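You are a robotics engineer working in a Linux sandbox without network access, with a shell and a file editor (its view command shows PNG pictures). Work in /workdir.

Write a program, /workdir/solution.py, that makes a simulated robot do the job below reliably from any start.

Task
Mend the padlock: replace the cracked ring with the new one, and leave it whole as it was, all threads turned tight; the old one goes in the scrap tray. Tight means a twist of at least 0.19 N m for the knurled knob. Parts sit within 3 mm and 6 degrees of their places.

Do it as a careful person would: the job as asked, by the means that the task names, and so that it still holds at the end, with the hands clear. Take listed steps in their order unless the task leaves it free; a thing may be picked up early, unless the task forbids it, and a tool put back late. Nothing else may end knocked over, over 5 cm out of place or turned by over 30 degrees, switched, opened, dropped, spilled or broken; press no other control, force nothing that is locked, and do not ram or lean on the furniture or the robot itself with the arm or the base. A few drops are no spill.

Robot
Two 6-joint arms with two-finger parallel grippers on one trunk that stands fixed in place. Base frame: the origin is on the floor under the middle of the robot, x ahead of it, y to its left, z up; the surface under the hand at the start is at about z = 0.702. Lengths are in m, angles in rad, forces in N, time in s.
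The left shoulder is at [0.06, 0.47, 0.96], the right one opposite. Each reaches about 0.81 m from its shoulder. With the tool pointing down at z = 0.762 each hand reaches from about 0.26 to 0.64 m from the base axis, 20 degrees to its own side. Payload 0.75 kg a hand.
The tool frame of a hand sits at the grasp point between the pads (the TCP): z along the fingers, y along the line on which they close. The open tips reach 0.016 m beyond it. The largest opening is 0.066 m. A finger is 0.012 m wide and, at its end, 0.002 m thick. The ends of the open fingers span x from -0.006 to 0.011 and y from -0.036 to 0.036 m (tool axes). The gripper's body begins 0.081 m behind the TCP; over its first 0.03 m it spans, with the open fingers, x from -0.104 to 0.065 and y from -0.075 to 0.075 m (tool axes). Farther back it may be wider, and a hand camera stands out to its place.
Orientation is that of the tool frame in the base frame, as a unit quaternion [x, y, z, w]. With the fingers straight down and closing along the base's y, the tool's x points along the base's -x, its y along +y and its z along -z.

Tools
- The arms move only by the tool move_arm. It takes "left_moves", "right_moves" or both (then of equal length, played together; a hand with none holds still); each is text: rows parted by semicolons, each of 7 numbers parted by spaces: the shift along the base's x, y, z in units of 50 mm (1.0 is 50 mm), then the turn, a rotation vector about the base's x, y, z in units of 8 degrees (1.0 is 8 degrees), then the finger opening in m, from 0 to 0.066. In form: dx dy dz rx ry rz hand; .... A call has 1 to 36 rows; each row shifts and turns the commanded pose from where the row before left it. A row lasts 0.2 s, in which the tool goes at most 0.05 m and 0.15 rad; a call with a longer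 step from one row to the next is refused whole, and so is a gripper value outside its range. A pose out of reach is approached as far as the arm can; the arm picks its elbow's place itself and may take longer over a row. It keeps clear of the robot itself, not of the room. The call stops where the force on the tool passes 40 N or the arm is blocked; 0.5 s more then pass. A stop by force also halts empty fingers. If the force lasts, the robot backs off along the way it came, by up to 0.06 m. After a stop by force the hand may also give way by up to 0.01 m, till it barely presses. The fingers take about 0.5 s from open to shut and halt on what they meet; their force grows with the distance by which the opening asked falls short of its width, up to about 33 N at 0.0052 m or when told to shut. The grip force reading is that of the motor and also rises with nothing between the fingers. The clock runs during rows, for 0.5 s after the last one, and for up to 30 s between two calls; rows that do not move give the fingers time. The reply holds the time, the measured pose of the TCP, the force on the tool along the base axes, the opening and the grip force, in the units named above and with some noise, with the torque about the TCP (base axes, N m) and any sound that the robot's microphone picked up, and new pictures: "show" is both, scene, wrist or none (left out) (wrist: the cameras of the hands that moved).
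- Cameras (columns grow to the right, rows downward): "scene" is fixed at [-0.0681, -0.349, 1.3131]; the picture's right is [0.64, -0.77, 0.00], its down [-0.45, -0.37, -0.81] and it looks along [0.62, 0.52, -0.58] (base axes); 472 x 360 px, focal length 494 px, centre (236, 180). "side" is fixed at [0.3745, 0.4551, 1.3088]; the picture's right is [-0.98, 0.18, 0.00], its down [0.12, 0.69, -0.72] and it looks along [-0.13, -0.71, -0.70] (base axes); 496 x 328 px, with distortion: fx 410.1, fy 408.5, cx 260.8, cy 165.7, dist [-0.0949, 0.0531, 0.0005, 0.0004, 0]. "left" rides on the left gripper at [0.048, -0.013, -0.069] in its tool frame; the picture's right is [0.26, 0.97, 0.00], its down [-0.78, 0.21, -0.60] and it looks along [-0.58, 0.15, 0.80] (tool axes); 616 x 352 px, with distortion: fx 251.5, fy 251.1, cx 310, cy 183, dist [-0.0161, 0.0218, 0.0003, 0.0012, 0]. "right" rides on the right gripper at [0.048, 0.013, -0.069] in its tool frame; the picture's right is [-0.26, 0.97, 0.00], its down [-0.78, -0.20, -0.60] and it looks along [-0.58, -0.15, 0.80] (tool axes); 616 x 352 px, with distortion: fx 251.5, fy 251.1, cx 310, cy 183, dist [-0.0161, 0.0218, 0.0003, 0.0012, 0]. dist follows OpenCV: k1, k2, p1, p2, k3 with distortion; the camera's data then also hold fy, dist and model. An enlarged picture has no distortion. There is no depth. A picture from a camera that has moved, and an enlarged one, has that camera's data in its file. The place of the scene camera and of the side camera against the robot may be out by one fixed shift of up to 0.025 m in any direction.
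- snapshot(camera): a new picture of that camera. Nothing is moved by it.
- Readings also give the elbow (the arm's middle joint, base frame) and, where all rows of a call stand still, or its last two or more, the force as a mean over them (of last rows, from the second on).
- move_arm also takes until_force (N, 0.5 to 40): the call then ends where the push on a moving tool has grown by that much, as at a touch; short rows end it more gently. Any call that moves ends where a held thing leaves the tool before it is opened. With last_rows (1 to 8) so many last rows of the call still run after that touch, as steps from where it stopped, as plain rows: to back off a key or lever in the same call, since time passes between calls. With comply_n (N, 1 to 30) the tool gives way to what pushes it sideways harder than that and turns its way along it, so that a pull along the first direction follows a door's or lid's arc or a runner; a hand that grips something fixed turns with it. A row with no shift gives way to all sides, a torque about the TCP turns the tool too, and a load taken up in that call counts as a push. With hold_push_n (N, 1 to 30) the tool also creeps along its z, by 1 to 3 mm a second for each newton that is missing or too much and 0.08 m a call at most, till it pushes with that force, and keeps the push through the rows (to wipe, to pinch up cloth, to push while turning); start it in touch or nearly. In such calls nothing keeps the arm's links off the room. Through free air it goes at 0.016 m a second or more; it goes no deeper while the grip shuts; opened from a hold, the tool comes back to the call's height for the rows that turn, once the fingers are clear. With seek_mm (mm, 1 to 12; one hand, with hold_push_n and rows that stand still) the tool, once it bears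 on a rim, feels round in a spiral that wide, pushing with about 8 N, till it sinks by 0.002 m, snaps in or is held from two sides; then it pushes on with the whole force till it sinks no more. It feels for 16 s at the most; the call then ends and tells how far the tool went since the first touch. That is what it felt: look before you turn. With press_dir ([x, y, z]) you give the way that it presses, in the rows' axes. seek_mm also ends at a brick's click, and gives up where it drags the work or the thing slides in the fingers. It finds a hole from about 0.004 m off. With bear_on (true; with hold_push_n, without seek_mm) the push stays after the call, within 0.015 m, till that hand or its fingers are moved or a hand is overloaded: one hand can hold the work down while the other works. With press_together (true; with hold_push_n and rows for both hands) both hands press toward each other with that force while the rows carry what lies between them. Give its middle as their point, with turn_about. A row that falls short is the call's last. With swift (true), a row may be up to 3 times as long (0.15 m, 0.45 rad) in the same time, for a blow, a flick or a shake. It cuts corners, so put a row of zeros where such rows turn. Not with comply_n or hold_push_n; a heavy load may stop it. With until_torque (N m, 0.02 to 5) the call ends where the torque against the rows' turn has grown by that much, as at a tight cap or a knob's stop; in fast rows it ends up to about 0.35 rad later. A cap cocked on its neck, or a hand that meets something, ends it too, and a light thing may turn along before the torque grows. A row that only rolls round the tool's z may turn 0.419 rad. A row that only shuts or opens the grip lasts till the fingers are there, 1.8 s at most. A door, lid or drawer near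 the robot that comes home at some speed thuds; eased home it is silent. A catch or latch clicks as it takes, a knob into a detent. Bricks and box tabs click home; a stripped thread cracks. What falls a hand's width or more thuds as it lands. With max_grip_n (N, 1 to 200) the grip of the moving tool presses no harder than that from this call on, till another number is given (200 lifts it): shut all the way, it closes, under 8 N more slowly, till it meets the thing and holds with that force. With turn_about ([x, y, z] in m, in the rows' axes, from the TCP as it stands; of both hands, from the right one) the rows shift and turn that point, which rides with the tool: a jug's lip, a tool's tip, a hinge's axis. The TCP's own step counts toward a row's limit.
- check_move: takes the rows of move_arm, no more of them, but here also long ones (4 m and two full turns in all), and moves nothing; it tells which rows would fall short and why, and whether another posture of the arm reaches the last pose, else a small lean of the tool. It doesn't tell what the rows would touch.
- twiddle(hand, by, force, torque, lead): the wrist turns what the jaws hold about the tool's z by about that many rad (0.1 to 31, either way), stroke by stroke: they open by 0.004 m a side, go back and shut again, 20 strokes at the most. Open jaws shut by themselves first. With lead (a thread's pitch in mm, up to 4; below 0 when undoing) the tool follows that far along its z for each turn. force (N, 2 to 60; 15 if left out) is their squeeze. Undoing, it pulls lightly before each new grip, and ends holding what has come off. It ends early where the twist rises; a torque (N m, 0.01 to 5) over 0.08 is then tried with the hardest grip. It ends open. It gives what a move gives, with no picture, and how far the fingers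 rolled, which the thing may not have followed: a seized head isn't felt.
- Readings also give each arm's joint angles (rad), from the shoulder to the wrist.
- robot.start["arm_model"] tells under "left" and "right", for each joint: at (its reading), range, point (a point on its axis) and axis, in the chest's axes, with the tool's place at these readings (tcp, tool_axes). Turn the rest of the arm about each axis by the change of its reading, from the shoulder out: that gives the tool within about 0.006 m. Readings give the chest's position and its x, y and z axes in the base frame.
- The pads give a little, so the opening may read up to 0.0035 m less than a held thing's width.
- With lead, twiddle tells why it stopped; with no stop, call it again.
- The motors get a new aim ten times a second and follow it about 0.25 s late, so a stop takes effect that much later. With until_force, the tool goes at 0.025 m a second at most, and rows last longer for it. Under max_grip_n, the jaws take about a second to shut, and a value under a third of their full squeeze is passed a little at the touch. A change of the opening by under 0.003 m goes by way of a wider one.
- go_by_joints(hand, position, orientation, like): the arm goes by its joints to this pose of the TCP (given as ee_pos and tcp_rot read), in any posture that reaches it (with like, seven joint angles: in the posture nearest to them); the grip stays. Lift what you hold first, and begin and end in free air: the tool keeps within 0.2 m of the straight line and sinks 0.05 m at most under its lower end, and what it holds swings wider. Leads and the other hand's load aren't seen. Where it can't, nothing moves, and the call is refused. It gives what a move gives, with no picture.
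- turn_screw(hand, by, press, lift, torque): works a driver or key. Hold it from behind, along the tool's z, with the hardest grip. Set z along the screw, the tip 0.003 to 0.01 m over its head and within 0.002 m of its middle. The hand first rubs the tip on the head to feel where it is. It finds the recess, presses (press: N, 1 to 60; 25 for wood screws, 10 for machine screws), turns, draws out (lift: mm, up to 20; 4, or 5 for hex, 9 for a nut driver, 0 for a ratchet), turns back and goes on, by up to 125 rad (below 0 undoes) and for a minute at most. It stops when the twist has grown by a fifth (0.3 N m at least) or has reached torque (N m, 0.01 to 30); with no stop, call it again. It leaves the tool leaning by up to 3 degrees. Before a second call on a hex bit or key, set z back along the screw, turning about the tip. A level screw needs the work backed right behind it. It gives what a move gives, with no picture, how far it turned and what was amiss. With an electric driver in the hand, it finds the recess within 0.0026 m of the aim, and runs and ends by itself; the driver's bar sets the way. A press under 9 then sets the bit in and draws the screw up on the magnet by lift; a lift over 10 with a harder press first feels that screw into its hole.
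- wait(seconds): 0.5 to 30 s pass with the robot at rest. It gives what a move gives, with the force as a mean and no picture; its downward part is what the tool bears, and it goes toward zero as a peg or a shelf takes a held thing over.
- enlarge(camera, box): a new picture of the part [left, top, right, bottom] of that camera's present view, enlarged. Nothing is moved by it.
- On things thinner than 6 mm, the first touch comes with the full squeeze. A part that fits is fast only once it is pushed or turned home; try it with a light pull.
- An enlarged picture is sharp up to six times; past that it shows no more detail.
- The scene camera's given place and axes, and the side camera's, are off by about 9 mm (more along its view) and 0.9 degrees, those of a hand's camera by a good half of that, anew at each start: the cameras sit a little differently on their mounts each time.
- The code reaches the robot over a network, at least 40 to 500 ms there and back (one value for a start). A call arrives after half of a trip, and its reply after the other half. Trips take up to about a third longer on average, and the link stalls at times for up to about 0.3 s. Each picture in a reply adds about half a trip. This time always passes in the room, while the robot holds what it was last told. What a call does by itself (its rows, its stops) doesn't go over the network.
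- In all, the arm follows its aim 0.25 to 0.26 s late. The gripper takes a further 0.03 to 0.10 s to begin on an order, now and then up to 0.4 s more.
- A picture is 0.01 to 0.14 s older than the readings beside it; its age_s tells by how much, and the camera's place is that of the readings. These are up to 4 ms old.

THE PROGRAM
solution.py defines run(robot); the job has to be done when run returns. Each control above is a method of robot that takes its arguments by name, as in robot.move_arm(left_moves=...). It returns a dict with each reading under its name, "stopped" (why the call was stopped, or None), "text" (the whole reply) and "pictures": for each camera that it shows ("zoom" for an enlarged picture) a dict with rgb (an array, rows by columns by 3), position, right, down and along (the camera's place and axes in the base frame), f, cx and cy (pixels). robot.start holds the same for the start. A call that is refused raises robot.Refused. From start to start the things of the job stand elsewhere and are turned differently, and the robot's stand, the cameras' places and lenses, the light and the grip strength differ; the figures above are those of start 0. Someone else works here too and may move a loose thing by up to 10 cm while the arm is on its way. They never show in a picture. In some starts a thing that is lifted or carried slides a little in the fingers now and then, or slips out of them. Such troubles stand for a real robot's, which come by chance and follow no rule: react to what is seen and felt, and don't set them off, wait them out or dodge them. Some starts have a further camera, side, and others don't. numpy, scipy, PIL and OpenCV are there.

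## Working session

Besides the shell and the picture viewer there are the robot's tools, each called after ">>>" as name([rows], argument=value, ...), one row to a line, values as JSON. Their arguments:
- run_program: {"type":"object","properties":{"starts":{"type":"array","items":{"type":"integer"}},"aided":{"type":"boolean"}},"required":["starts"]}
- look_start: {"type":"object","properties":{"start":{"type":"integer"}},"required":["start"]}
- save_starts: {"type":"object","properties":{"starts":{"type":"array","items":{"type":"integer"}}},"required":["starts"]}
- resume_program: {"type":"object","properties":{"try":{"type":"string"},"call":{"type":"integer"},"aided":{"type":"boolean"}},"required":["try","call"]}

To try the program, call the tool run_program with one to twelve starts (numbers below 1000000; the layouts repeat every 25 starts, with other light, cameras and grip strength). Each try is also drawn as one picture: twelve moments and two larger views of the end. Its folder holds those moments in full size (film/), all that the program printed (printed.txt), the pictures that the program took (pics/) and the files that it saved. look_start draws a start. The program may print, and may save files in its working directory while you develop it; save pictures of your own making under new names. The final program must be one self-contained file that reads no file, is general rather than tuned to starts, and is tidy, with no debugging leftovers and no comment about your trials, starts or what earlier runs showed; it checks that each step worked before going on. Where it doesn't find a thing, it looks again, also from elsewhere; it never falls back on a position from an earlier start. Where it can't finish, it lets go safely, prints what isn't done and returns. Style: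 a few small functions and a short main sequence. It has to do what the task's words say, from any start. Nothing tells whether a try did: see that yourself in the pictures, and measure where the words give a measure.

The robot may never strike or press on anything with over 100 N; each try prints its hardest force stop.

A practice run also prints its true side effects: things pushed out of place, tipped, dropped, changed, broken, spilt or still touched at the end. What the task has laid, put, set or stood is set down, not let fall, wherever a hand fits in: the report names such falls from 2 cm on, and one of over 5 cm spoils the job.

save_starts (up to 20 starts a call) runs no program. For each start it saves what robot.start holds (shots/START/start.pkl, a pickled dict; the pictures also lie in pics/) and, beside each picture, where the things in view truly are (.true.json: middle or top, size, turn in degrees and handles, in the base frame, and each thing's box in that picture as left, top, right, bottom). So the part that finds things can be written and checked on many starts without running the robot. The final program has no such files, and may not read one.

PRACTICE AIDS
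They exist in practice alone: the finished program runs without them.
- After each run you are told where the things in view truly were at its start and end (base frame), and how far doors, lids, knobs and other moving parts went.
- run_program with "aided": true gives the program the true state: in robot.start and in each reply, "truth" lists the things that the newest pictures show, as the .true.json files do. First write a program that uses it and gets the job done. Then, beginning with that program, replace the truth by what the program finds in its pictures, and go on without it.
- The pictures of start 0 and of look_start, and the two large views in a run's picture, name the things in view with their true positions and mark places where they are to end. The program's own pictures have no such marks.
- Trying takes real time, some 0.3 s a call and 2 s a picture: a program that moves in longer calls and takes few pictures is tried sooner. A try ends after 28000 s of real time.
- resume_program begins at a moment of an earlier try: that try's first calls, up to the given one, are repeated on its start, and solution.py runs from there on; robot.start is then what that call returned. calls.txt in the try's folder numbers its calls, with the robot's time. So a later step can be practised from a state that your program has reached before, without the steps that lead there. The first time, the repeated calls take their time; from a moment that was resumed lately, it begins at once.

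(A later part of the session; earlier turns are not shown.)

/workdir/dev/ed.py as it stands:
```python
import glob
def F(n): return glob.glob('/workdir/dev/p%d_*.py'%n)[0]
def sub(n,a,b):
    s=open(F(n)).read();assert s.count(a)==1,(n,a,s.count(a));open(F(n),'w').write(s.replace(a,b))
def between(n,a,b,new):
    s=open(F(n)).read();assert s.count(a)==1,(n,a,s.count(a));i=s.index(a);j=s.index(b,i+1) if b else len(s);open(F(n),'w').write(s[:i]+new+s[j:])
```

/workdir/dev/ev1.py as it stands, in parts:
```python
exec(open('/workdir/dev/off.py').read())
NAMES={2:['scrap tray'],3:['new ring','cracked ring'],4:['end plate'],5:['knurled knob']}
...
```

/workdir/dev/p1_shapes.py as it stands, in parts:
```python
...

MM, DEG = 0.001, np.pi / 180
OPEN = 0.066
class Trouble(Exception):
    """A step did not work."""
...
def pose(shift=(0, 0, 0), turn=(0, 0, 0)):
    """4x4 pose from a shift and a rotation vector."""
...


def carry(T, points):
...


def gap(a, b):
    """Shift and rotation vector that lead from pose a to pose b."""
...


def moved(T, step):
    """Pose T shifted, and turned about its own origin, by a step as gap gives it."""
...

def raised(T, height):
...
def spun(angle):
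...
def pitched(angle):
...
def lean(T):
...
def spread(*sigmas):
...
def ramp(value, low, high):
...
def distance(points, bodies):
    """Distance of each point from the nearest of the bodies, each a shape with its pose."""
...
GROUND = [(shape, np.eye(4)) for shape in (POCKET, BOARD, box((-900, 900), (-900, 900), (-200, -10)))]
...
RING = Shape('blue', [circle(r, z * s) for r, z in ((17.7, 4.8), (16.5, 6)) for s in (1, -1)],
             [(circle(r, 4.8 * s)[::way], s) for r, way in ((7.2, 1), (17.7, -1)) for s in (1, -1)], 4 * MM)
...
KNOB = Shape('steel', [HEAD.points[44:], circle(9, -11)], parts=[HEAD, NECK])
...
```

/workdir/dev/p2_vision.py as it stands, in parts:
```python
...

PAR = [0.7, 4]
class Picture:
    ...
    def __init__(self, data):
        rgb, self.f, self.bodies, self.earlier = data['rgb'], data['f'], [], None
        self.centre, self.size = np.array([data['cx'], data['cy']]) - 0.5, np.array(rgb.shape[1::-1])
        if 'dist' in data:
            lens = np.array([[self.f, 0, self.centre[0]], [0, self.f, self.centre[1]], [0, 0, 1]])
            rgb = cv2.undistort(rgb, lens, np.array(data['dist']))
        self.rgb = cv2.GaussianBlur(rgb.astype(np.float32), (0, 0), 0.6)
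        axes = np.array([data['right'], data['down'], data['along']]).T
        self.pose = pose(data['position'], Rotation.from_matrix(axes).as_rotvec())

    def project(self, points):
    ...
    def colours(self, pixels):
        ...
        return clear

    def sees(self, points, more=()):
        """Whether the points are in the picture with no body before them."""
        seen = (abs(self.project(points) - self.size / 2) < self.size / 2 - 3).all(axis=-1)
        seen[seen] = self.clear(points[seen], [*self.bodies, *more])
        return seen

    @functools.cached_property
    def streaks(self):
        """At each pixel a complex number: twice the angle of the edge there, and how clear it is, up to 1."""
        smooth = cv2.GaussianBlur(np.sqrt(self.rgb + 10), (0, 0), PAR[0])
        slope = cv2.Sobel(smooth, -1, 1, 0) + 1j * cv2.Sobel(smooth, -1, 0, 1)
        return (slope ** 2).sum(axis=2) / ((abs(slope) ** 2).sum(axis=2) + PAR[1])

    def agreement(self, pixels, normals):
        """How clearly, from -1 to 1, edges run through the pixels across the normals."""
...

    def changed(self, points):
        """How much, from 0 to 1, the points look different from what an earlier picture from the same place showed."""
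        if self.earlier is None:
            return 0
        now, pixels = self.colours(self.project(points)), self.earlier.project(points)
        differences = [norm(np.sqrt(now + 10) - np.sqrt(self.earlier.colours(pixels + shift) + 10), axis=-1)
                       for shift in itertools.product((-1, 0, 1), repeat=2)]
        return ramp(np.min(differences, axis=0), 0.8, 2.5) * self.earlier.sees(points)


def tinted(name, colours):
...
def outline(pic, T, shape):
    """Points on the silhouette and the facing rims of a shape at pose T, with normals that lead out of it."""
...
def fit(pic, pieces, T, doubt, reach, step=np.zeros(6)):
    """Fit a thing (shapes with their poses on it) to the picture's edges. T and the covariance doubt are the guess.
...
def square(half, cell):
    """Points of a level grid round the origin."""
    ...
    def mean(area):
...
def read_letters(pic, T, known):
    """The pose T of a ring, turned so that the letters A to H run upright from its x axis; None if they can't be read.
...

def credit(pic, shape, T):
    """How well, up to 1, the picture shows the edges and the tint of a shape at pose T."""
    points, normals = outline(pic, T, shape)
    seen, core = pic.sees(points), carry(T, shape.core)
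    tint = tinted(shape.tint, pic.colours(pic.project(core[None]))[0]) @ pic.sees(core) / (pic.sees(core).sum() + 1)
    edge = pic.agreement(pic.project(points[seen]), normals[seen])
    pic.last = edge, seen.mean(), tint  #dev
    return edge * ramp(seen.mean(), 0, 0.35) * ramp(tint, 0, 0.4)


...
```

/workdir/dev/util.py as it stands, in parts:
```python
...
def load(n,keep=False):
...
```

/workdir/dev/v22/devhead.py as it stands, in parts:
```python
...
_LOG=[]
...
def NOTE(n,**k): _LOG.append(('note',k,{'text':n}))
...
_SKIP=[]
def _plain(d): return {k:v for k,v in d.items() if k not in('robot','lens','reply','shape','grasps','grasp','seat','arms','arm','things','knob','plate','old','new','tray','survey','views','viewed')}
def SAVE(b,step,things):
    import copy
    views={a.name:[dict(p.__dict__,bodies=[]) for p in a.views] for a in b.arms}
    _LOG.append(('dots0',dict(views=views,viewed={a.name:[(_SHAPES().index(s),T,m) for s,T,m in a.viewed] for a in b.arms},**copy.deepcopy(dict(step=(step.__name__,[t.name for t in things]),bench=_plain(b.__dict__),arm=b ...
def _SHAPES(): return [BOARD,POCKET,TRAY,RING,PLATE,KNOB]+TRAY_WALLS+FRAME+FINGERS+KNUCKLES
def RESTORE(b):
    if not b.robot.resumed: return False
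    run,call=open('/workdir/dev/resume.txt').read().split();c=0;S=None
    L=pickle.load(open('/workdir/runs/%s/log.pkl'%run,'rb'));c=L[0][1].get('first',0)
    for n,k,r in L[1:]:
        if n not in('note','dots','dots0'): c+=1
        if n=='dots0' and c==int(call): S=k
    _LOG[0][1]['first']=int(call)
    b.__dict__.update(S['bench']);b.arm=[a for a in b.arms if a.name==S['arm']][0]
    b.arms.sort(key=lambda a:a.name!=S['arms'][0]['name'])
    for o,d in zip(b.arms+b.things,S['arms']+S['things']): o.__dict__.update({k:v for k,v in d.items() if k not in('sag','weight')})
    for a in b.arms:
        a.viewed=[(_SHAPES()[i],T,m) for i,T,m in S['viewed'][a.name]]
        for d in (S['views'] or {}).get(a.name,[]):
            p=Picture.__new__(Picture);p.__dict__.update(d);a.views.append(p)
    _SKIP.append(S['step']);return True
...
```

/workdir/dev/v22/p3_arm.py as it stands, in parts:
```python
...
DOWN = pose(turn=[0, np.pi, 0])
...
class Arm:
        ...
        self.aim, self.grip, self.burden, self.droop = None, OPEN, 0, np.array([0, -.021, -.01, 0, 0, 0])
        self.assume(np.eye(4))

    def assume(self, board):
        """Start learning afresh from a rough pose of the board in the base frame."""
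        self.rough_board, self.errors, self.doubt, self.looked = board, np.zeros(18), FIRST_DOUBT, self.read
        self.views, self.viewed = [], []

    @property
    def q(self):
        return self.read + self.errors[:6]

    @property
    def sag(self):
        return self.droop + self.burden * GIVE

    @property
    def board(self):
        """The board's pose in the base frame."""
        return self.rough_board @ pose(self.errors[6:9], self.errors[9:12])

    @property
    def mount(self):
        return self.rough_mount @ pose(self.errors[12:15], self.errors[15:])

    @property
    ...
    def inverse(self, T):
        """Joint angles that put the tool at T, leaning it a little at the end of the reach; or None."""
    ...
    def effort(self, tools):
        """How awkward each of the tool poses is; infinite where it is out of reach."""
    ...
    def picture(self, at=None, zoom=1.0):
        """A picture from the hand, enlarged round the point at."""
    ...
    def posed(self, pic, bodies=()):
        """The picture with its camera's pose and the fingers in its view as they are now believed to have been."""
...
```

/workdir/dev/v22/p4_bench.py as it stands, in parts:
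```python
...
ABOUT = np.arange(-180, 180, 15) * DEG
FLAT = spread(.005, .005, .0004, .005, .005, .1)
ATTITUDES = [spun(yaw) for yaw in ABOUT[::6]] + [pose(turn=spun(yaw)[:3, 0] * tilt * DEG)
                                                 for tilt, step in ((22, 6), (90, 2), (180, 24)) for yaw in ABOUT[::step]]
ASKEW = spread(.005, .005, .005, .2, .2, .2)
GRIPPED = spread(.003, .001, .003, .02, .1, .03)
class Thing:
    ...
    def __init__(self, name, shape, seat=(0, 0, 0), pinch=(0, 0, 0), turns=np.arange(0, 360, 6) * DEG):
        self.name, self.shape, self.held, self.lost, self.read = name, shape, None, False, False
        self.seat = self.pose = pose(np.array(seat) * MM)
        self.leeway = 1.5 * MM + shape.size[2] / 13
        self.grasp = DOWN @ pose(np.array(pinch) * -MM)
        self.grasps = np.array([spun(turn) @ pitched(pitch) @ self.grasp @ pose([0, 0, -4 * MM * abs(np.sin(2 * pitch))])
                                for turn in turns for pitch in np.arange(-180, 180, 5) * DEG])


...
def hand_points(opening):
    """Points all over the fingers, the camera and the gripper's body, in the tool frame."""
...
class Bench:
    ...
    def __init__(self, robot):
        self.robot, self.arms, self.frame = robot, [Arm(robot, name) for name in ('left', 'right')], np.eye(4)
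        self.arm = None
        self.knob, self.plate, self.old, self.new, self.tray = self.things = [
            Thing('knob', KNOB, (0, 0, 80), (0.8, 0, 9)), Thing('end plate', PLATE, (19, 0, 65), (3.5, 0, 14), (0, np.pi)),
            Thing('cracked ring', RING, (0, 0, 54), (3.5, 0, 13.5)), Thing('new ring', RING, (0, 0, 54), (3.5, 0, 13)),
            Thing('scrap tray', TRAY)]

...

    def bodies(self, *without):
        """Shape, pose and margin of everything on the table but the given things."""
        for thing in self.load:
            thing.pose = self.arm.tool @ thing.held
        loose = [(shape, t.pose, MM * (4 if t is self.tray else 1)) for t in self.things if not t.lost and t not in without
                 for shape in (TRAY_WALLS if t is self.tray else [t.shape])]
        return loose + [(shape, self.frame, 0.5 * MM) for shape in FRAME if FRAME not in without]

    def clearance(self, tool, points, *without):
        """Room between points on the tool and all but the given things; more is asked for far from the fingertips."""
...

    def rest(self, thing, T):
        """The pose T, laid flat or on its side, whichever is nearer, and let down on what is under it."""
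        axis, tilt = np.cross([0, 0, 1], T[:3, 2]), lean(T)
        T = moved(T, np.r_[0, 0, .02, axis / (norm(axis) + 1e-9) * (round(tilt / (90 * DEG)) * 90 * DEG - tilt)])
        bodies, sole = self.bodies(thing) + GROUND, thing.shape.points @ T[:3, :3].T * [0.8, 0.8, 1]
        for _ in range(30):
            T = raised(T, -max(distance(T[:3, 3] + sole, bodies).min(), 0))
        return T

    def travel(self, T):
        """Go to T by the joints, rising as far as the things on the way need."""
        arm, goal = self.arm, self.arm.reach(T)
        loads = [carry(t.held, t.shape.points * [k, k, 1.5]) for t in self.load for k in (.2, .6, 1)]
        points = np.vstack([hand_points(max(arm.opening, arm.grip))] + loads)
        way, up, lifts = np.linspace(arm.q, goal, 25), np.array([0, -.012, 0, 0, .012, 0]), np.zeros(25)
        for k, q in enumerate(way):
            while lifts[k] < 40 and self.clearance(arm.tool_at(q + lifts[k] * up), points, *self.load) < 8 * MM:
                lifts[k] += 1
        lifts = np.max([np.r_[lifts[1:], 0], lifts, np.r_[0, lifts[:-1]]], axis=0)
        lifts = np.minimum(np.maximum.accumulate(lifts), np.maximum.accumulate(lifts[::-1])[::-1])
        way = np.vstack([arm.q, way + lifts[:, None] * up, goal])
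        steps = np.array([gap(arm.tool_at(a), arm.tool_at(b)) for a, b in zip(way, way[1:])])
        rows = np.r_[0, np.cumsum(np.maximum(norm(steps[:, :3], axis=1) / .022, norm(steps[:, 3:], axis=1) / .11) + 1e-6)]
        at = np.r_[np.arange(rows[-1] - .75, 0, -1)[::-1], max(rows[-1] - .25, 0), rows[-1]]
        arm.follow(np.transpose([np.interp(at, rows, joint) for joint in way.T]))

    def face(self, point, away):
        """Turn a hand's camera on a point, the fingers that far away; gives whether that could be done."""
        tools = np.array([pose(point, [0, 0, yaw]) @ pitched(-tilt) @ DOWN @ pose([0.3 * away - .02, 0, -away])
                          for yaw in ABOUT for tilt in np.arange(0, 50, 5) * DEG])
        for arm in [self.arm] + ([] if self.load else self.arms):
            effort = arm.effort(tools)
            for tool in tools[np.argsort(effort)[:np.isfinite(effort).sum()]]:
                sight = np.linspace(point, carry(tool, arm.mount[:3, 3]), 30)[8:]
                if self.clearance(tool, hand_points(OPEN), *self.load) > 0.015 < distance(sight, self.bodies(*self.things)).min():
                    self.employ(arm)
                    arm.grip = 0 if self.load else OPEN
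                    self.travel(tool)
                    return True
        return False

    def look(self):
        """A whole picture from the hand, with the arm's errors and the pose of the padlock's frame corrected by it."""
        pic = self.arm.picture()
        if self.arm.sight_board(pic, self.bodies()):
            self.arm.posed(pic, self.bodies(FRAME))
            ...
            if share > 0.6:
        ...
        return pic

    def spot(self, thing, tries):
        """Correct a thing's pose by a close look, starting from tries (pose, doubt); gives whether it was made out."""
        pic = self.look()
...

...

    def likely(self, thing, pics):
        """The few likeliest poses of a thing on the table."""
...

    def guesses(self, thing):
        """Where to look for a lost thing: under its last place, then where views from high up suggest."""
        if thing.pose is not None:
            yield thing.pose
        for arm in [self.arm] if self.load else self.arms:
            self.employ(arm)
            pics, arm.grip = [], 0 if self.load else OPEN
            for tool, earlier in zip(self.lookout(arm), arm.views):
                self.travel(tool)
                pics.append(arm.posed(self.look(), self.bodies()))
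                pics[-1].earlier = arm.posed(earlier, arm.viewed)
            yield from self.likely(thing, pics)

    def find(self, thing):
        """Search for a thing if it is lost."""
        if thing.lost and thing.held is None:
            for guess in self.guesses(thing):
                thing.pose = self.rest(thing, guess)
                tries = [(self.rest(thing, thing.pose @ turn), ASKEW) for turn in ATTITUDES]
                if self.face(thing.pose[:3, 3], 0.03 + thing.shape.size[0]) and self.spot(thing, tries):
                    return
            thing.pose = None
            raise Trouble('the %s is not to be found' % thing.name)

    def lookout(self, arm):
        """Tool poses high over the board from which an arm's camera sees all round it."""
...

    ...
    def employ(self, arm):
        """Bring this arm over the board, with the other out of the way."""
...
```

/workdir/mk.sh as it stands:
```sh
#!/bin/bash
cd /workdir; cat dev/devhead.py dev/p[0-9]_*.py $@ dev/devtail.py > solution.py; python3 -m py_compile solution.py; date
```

```bash
cd /workdir && export OMP_NUM_THREADS=1 OPENBLAS_NUM_THREADS=1 && cat > /tmp/e.py <<'E'
exec(open('dev/ed.py').read())
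between(2,"    @functools.cached_property","    def changed(",'''    def agreement(self, pixels, normals, blur):
        """How clearly, from -1 to 1, edges run through the pixels across the normals, the picture being blurred that much."""
        blur = 1.3 ** round(np.log(max(blur, 0.7)) / np.log(1.3))
        if blur not in self.streaks:
            smooth = cv2.GaussianBlur(np.sqrt(self.rgb + 10), (0, 0), blur) * blur
            slope = cv2.Sobel(smooth, -1, 1, 0) + 1j * cv2.Sobel(smooth, -1, 0, 1)
            self.streaks[blur] = (slope ** 2).sum(axis=2) / ((abs(slope) ** 2).sum(axis=2) + PAR[1])
        column, row = np.moveaxis(np.clip(np.rint(pixels), 0, self.size - 1).astype(int), -1, 0)
        return (self.streaks[blur][row, column] @ (normals @ [1, -1j]) ** 2).real / (len(normals) + 5)

''')
sub(2,"PAR = [0.7, 4]","PAR = [0.3, 2, 0.8]")
sub(2,"rgb, self.f, self.bodies, self.earlier = data['rgb'], data['f'], [], None","rgb, self.f, self.bodies, self.earlier, self.streaks = data['rgb'], data['f'], [], None, {}")
between(2,"def credit(",None,'''def credit(pic, shape, T, blur=0.3 * MM, shifts=np.zeros((1, 3))):
    """How well, up to 1, the picture shows the edges and the tint of a shape at pose T, for each of some small shifts."""
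    (points, normals), core = outline(pic, T, shape), carry(T, shape.core[::4])
    seen, core = pic.sees(points), core[pic.sees(core)]
    if not len(core) or not seen.any():
        return np.zeros(len(shifts))
    some = np.flatnonzero(seen)[::seen.sum() // 150 + 1]
    offsets = (pic.project(T[:3, 3] + shifts) - pic.project(T[:3, 3]))[:, None]
    edge = pic.agreement(pic.project(points[some]) + offsets, normals[some], blur * pic.f / norm(gap(T, pic.pose)[:3]))
    tint = tinted(shape.tint, pic.colours(pic.project(core) + offsets)).mean(axis=1)
    pic.last = edge[0], seen.mean(), tint[0]  #dev
    return edge * ramp(seen.mean(), 0, 0.5) * ramp(tint, -0.5, 0.5)


def slide(pic, shape, T, slack):
    """The pose T, shifted level by up to slack to where the shape shows best."""
    shifts = square(slack, MM).reshape(-1, 3)
    return pose(shifts[credit(pic, shape, T, PAR[2] * MM, shifts).argmax()]) @ T


def refine(pic, shape, T, doubt, reach=8, axes=np.eye(4)):
    """Credit and pose of a shape fitted from the guess T, whose doubt is given along the axes of another pose."""
    about = pose(T[:3, 3] - axes[:3, 3]) @ axes
    step = fit(pic, [(shape, inv(about) @ T)], about, doubt, reach)[0]
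    T = about @ pose(step[:3], step[3:]) @ inv(about) @ T
    return credit(pic, shape, T)[0], T


''')
between(4,"ATTITUDES = ","ASKEW = ",'''ATTITUDES = [spun(yaw) @ pitched(tilt * DEG) for tilt, step in ((0, 24), (22, 3), (90, 1), (180, 24)) for yaw in ABOUT[::step]]
AGAIN = spread(.002, .002, .002, .04, .04, .04)
''')
between(4,"    def rest(","    def travel(",'''    def sunk(self, thing, T):
        """The pose T, let down from a little higher onto what is under it."""
        T, bodies, sole = raised(T, 0.02), self.bodies(thing) + GROUND, thing.shape.points @ T[:3, :3].T * [0.8, 0.8, 1]
        for _ in range(20):
            T = raised(T, -max(distance(T[:3, 3] + sole, bodies).min(), 0))
        return T

    def rest(self, thing, T):
        """The pose T, laid flat or on its side, whichever is nearer, on what is under it."""
        axis, tilt = np.cross([0, 0, 1], T[:3, 2]), lean(T)
        return self.sunk(thing, moved(T, np.r_[0, 0, 0, axis / (norm(axis) + 1e-9) * (round(tilt / QUARTER) * QUARTER - tilt)]))

    def solid(self, thing, T):
        """From 1 where a thing at pose T just touches other things to 0 where it floats or reaches into them."""
        room = distance(carry(T, np.vstack([thing.shape.points, thing.shape.core])), self.bodies(thing) + GROUND).min()
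        return ramp(room, -6 * MM, -3.5 * MM) * ramp(room, 9 * MM, 5 * MM)

''')
sub(1,"MM, DEG = 0.001, np.pi / 180","MM, DEG, QUARTER = 0.001, np.pi / 180, np.pi / 2")
between(4,"    def face(","    def look(",'''    def viewpoint(self, arm, point, away, azimuth):
        """Cost and tool pose of the arm's best view down onto a point from one side, the fingers at least that far away."""
        tools = np.array([pose(point, [0, 0, yaw]) @ pitched(tilt) @ DOWN @ pose([side * far - .02, 0, -far]) for yaw in ABOUT
                          for tilt in np.arange(-40, 41, 8) * DEG for far in (away, away + .04, away + .08) for side in (0, .4)])
        rays = (tools @ arm.mount)[:, :3, 3] - point
        off = norm(rays / norm(rays, axis=1)[:, None] - (spun(azimuth) @ pitched(28 * DEG))[:3, 2], axis=1)
        cost = np.where(rays[:, 2] > 0.6 * norm(rays, axis=1), 0.5 * arm.effort(tools) + 2 * off + 4 * norm(rays, axis=1), np.inf)
        for k in np.argsort(cost)[:np.isfinite(cost).sum()]:
            sight = distance(np.linspace(point, point + rays[k], 30)[8:], self.bodies(*self.things)).min()
            if sight > 0.015 < self.clearance(tools[k], self.hand_and_load(OPEN), *self.load) and arm.inverse(tools[k]) is not None:
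                return cost[k] + (arm is not self.arm), tools[k]
        return np.inf, None

    def face(self, point, away, azimuth):
        """Turn a hand's camera on a point from one side; gives whether that could be done."""
        options = [(*self.viewpoint(arm, point, away, azimuth), arm) for arm in self.free_arms]
        _, tool, arm = min(options, key=lambda option: option[0])
        if tool is not None:
            self.employ(arm)
            arm.grip = 0 if self.load else OPEN
            self.travel(tool)
        return tool is not None

''')
sub(4,'''    def bodies(self, *without):''','''    @property
    def free_arms(self):
        return [self.arm] if self.load else self.arms

    def hand_and_load(self, opening):
        """Points all over the hand and what it holds, in the tool frame."""
        loads = [carry(t.held, t.shape.points * [k, k, 1.5]) for t in self.load for k in (.2, .6, 1)]
        return np.vstack([hand_points(opening)] + loads)

    def bodies(self, *without):''')
sub(4,'''        loads = [carry(t.held, t.shape.points * [k, k, 1.5]) for t in self.load for k in (.2, .6, 1)]
        points = np.vstack([hand_points(max(arm.opening, arm.grip))] + loads)
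''','''        points = self.hand_and_load(max(arm.opening, arm.grip))
''')
sub(4,"for arm in [self.arm] if self.load else self.arms:\n","for arm in self.free_arms:\n")
between(4,"    def spot(","    def likely(",'''    def close_up(self, thing, at, fill):
        """A picture in which a thing at a place fills about that much of the height, as far as enlarging helps."""
        pic = self.look()
        zoom = min(fill * norm(pic.pose[:3, 3] - at) * pic.size[1] / pic.f / (0.085 if thing is self.knob else thing.shape.size[0]), 2.5)
        return self.arm.posed(self.arm.picture(at, zoom) if zoom > 1.25 else pic, self.bodies(thing))

    def note(self, thing, T, pic):
        """Take a thing to be at pose T, where the picture has shown it."""
        lettered = read_letters(pic, T, thing.read and not thing.lost) if thing is self.new else None
        thing.read = thing.read and not thing.lost or lettered is not None
        thing.pose, thing.lost = T if lettered is None else lettered, False

    def inspect(self, thing, doubt=None):
        """Correct the pose of a thing that has to be about where it is believed to be."""
        self.bodies()
        pic = self.close_up(thing, thing.pose[:3, 3], 0.6)
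        if thing.held is not None:
            tries = [(thing.pose, GRIPPED, self.arm.tool, 1)]
        elif doubt is None:
            tries = [(self.rest(thing, thing.pose), FLAT, np.eye(4), 1.15), (thing.pose, ASKEW, np.eye(4), 1)]
        else:
            tries = [(thing.pose, doubt, np.eye(4), 1)]
        fits = [(*refine(pic, thing.shape, start, doubt, 10, axes), favour) for T, doubt, axes, favour in tries
                for start in (T, slide(pic, thing.shape, T, 7 * MM))]
        score, T, _ = max(fits, key=lambda found: found[0] * found[2])
        NOTE('inspect', thing=thing.name, step=gap(thing.pose, T), share=score, T=T)  #dev
        if score < thing.least_credit:
            thing.lost = True
            raise Trouble('the %s is not where it should be' % thing.name)
        self.note(thing, T, pic)
        if thing.held is not None:
            thing.held = inv(self.arm.tool) @ thing.pose
            NOTE('held', step=gap(inv(thing.grasp), thing.held))  #dev

    def identify(self, thing, pics, at):
        """Credit and pose of the thing near a place, in whatever attitude, as all the pictures together show it best."""
        shape, fits = thing.shape, []
        starts = [self.sunk(thing, pose(at) @ turn) for turn in thing.attitudes] + [self.frame @ thing.seat]
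        for pic in pics:
            seeds = [refine(pic, shape, slide(pic, shape, T, 0.028), ASKEW) for T in starts]
            for score, T in sorted(seeds, key=lambda seed: -seed[0])[:5]:
                others = [other for other in pics if other is not pic]
                ray = gap(T, pic.pose)[:3] * np.linspace(-0.12, 0.12, 41)[:, None]
                T = pose(ray[sum((credit(other, shape, T, MM, ray) for other in others), -norm(ray, axis=1)).argmax()]) @ T
                for other in others:
                    more, T = refine(other, shape, T, AGAIN, 5)
                    score += more
                fits.append((score / len(pics) * (self.solid(thing, T) if others else 1), T))
        return max(fits, key=lambda found: found[0])

    def seek(self, thing, at):
        """Look at a place from three sides; gives whether the thing is there."""
        pics = []
        for azimuth in np.arange(3) * 120 * DEG + self.seeks:
            if self.face(at, 0.03 + thing.shape.size[0], azimuth):
                pics.append(self.close_up(thing, at, 0.35))
        self.seeks += 1
        if len(pics) < 2:
            return False
        SEEK(self, thing, pics, at)  #dev
        score, T = self.identify(thing, pics, at)
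        NOTE('inspect', thing=thing.name, share=score, T=T)  #dev
        if score > thing.least_credit + 0.1:
            self.note(thing, T, pics[-1])
        return not thing.lost

''')
between(4,"    def guesses(","    def lookout(",'''    def guesses(self, thing):
        """Where to look for a lost thing: under its last place, then where views from high up suggest, then on the padlock."""
        if thing.pose is not None:
            yield thing.pose
        for arm in self.free_arms:
            self.employ(arm)
            pics, arm.grip = [], 0 if self.load else OPEN
            for tool, earlier in zip(self.lookout(arm), arm.views):
                self.travel(tool)
                pics.append(arm.posed(self.look(), self.bodies()))
                pics[-1].earlier = arm.posed(earlier, arm.viewed)
            SEEK(self, thing, pics, None)  #dev
            yield from self.likely(thing, pics)
            yield raised(self.plate.seat, 0.01)

    def find(self, thing):
        """Search for a thing if it is lost."""
        if thing.lost and thing.held is None:
            if not any(self.seek(thing, self.sunk(thing, guess)[:3, 3]) for guess in self.guesses(thing)):
                raise Trouble('the %s is not to be found' % thing.name)

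''')
sub(4,"        self.arm = None\n        self.knob,","        self.arm, self.seeks = None, 0\n        self.knob,")
sub(4,"        self.leeway = 1.5 * MM + shape.size[2] / 13\n","""        self.leeway, self.least_credit = 1.5 * MM + shape.size[2] / 13, 0.3 if shape is KNOB else 0.45
        self.attitudes = ATTITUDES if shape in (KNOB, RING) else [spun(yaw) for yaw in ABOUT / 2]
""")
s=open('dev/devhead.py').read()
s=s.replace("dict(p.__dict__,bodies=[])","dict(p.__dict__,bodies=[],streaks={})")
s+='''def _pp(p): return p and dict(p.__dict__,rgb=p.rgb.astype('f2'),streaks={},earlier=_pp(p.earlier),bodies=[(_SHAPES().index(s),P,m) for s,P,m in p.bodies])
def SEEK(b,thing,pics,at):
    import copy
    _LOG.append(('dots0',dict(seek=thing.name,at=at,pics=[_pp(p) for p in pics],frame=b.frame,things=copy.deepcopy([_plain(t.__dict__) for t in b.things])),{'text':''}))
'''
s=s.replace("if n=='dots0' and c==int(call): S=k","if n=='dots0' and c==int(call) and 'step' in k: S=k").replace("'views','viewed')","'views','viewed','attitudes','least_credit','leeway')")
open('dev/devhead.py','w').write(s)
open('dev/off.py','a').write("def SEEK(*a): pass\n")
E
python3 /tmp/e.py; ./mk.sh; python3 - <<'E'
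import sys;sys.path.insert(0,'/workdir/dev')
from util import *
L=load('22.18')
for n,k,r in L[::-1]:
    t=[t for t in r.get('truth') or [] if t['name']=='knurled knob']
    if t: print(t);break
for nm in ('22.23','22.19','22.3'): print(' '.join('%.0f'%(k['share']*100) for n,k,r in load(nm) if n=='note' and r['text']=='frame')[:400])
E
```

```text
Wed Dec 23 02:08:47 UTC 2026
[{'name': 'knurled knob', 'centre': [0.415, -0.061, 0.725], 'size': [0.027, 0.027, 0.022], 'yaw': -69.0, 'tilt': 57, 'foot_top_z': [0.704, 0.746]}]
75 65 0 0 0 0 0 0 0 0 56 72 70 34 54 35 47 26 22 0 35 56 26 28 24 33 33 0 62 39 41 24 38 22 55 31 31 19 31 40 33 56 34 47 27 25 41 49 37 31 15 32 38 45 36 49 46 33 0 0 24 46 42 49 48 19 58 60 45 67 57 67 43 67 43 48 62 48 55 27 49 60 33 41 56 50 62 49 66 23 37 56 47 56 52 52 68 21 40 57 46 59 54 52 66 37 46 57 42 68 15 53 67 52 47 50 38 17 66 44 49
74 83 0 0 0 0 0 0 0 0 79 71 61 0 0 79 76 81 87 0 74 77 75 81 0 0 0 65 74 63 0 0 0 0 0 0 0 0 0 0
0 55 0 0 0 0 0 0 0 0 72 0 63 54 53 0 0 82 74 60 57 87 81 85 86 83 0 0 0 71 0 56 55 80 0 0 0 0 0 0 0 0 0 0
```

```bash
cd /workdir && cat > /tmp/t.py <<'E'
import sys;sys.path.insert(0,'/workdir/dev')
from util import *
import os
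for d in sorted(glob.glob('runs/019_*')+glob.glob('runs/022_*')):
    L=[e for e in pickle.load(open(d+'/log.pkl','rb')) if e[0] not in('dots','dots0')];B=None;cur=None;out=[];K=None;P=None
    for n,k,r in L:
        for t in r.get('truth') or []:
            if t['name']=='mending board': B=np.r_[t['centre'][:2],.712]
        for t in r.get('truth') or []:
            if t['name']=='knurled knob' and B is not None: K=((t['centre']-B)*1000).round().astype(int)
        if n=='note' and r['text']=='STEP': cur=k['step']
        if n=='note' and cur=='screw_on':
            if r['text']=='lowered': out.append('low %.1f %s'%(-k['miss'][2]*1000,K))
            if r['text']=='started': out.append('START %.1f %s'%(k['T'][2,3]*1000,K))
    if out: print(os.path.basename(d),' | '.join(out[:6]))
E
python3 /tmp/t.py; python3 dev/moves.py 22.22 196 280 | cut -c1-100 | head -60
```

```text
019_start0 low 2.5 [ 1  1 90] | START 87.4 [ 0  1 87]
019_start11 low -0.1 [ 0  0 87] | START 86.4 [ 0  0 86]
019_start13 low 1.0 [ 1 -1 87] | START 87.3 [ 1 -1 86]
019_start3 low -0.0 [ 1 -1 87] | START 86.8 [ 0  0 86]
019_start4 low 0.4 [ 0  0 87] | START 87.3 [ 0 -1 86]
019_start6 low 0.1 [ 0  0 87] | START 86.7 [ 0  0 86]
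019_start7 low -0.1 [ 0  0 87] | START 86.8 [ 0  0 86]
022_start18 low 2.4 [ 2  2 90] | START 90.0 [ 6 -2 90] | low 0.0 [-57  -4  12] | low 1.3 [-60  -9  13] | low 1.8 [-59  -8  14] | low 0.9 [-58 -10  13]
022_start19 low -0.8 [-1  1 87] | START 86.2 [-1  2 86]
022_start3 low 1.9 [ 1 -2 90] | START 86.5 [ 0 -1 86]
022_start8 low -0.9 [-1  0 87] | START 86.0 [-1  1 86]
196   inspect new ring 0.96 [ 47.7 111.9   7.3] tilt 0
201 new ring [ 48 111   9 -63   0]
202 new ring [ 48 112  13 -63   0]
203 new ring [ 48 113  44 -64   0]
205   inspect new ring 0.88 [ 48.1 112.9  44.7] tilt 1
206 new ring [  1   2 101 -90   0]
208   inspect new ring 0.83 [  0.3   1.6 102. ] tilt 0
209 new ring [  1   0  90 -89   1]
215 new ring [  1  -2  86 -89   1]
216 new ring [  1  -3  82 -89   1]
217 new ring [  1  -2  76 -89   1]
218 new ring [  1  -2  73 -89   1]
219 new ring [  1  -3  70 -89   1]
220 new ring [  1  -2  66 -89   1]
222 new ring [  0  -1  69 -89   1]
223 new ring [  0  -2  65 -89   1]
226 new ring [  1  -3  69 -89   1]
230 new ring [  0   1  68 -89   1]
241 new ring [ -2  -2  69 -89   1]
244 new ring [  0  -2  66 -89   1]
248 new ring [  3  -2  67 -89   1]
251 # the new ring does not go over the spindle
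251 # fit_on new ring
252 new ring [  3  -3  91 -89   1]; scrap tray [-101   23    9  -63    9]
253 new ring [  2  -1 109 -89   1]
255 new ring [  0   0 105 -90   1]
257   inspect new ring 0.81 [ -0.2  -1.  105.1] tilt 0
258 new ring [  1  -1  93 -89   1]
259 new ring [  1  -1  90 -89   1]
260 new ring [  1  -1  87 -89   1]
261 new ring [  0  -1  81 -89   0]
263 new ring [  1  -2  76 -89   1]
264 new ring [  0  -1  70 -89   0]
265 new ring [  1  -1  66 -89   0]
266 letter ring0 [  0  -1  18 -90   0]; letter ring1 [  0  -1  30 -90   0]; letter ring2 [  0  -1  4
272 new ring [  0   0  63 -89   0]
273 new ring [  0   0  58 -89   0]
274 new ring [  0   0  54 -89   0]
278   inspect new ring 0.95 [-0.4 -1.  54.2] tilt 0
278 # fit_on new ring
278 # fit_on end plate
```

```bash
cd /workdir && cat > dev/lows.py <<'E'
import sys;sys.path.insert(0,'/workdir/dev')
from util import *
import os
for d in sorted(sum([glob.glob('/workdir/runs/%03d_*'%int(r)) for r in sys.argv[1:]],[])):
    L=[e for e in pickle.load(open(d+'/log.pkl','rb')) if e[0]=='note'];out=[];cur=None
    for n,k,r in L:
        if r['text']=='STEP':
            if k['step'] in('fit_on','screw_on') and cur!=k: out.append('|'+k['thing'][0])
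            cur=k
        if r['text']=='lowered' and cur['step'] in('fit_on','screw_on'): out.append('%.0f'%(-k['miss'][2]*1000))
    print(os.path.basename(d),' '.join(out[:30]))
E
python3 dev/lows.py 19 22
```

```text
019_start0 |n 1 |e 18 6 2 |k 2
019_start11 |n 1 2 1 |e 1 |k -0
019_start13 |n 12 13 13 2 |e 18 2 |k 1
019_start18 
019_start19 |n 2 |e 1 |k
019_start22 
019_start23 
019_start3 |n 2 12 12 14 12 1 |e 1 |k -0
019_start4 |n 1 |e 1 |k 0
019_start6 |n 1 |e 1 |k 0
019_start7 |n 1 |e 0 |k -0
019_start8 
022_start11 |n 6 6 6 6 6 7 17 7 6 6 6 6 15 15 16 17 15 17
022_start18 |n 0 |e 18 4 2 |k 2 0 1 2 1
022_start19 |n 1 |e 1 |k -1
022_start22 |n 11 10 12 11 11 12 10 -1 |e 0 |k
022_start23 
022_start3 |n 11 0 |e 4 4 4 5 4 5 5 5 5 5 5 5 |k 2
022_start6 |n -2
022_start8 |n 1 10 1 |e 0 |k -1
```

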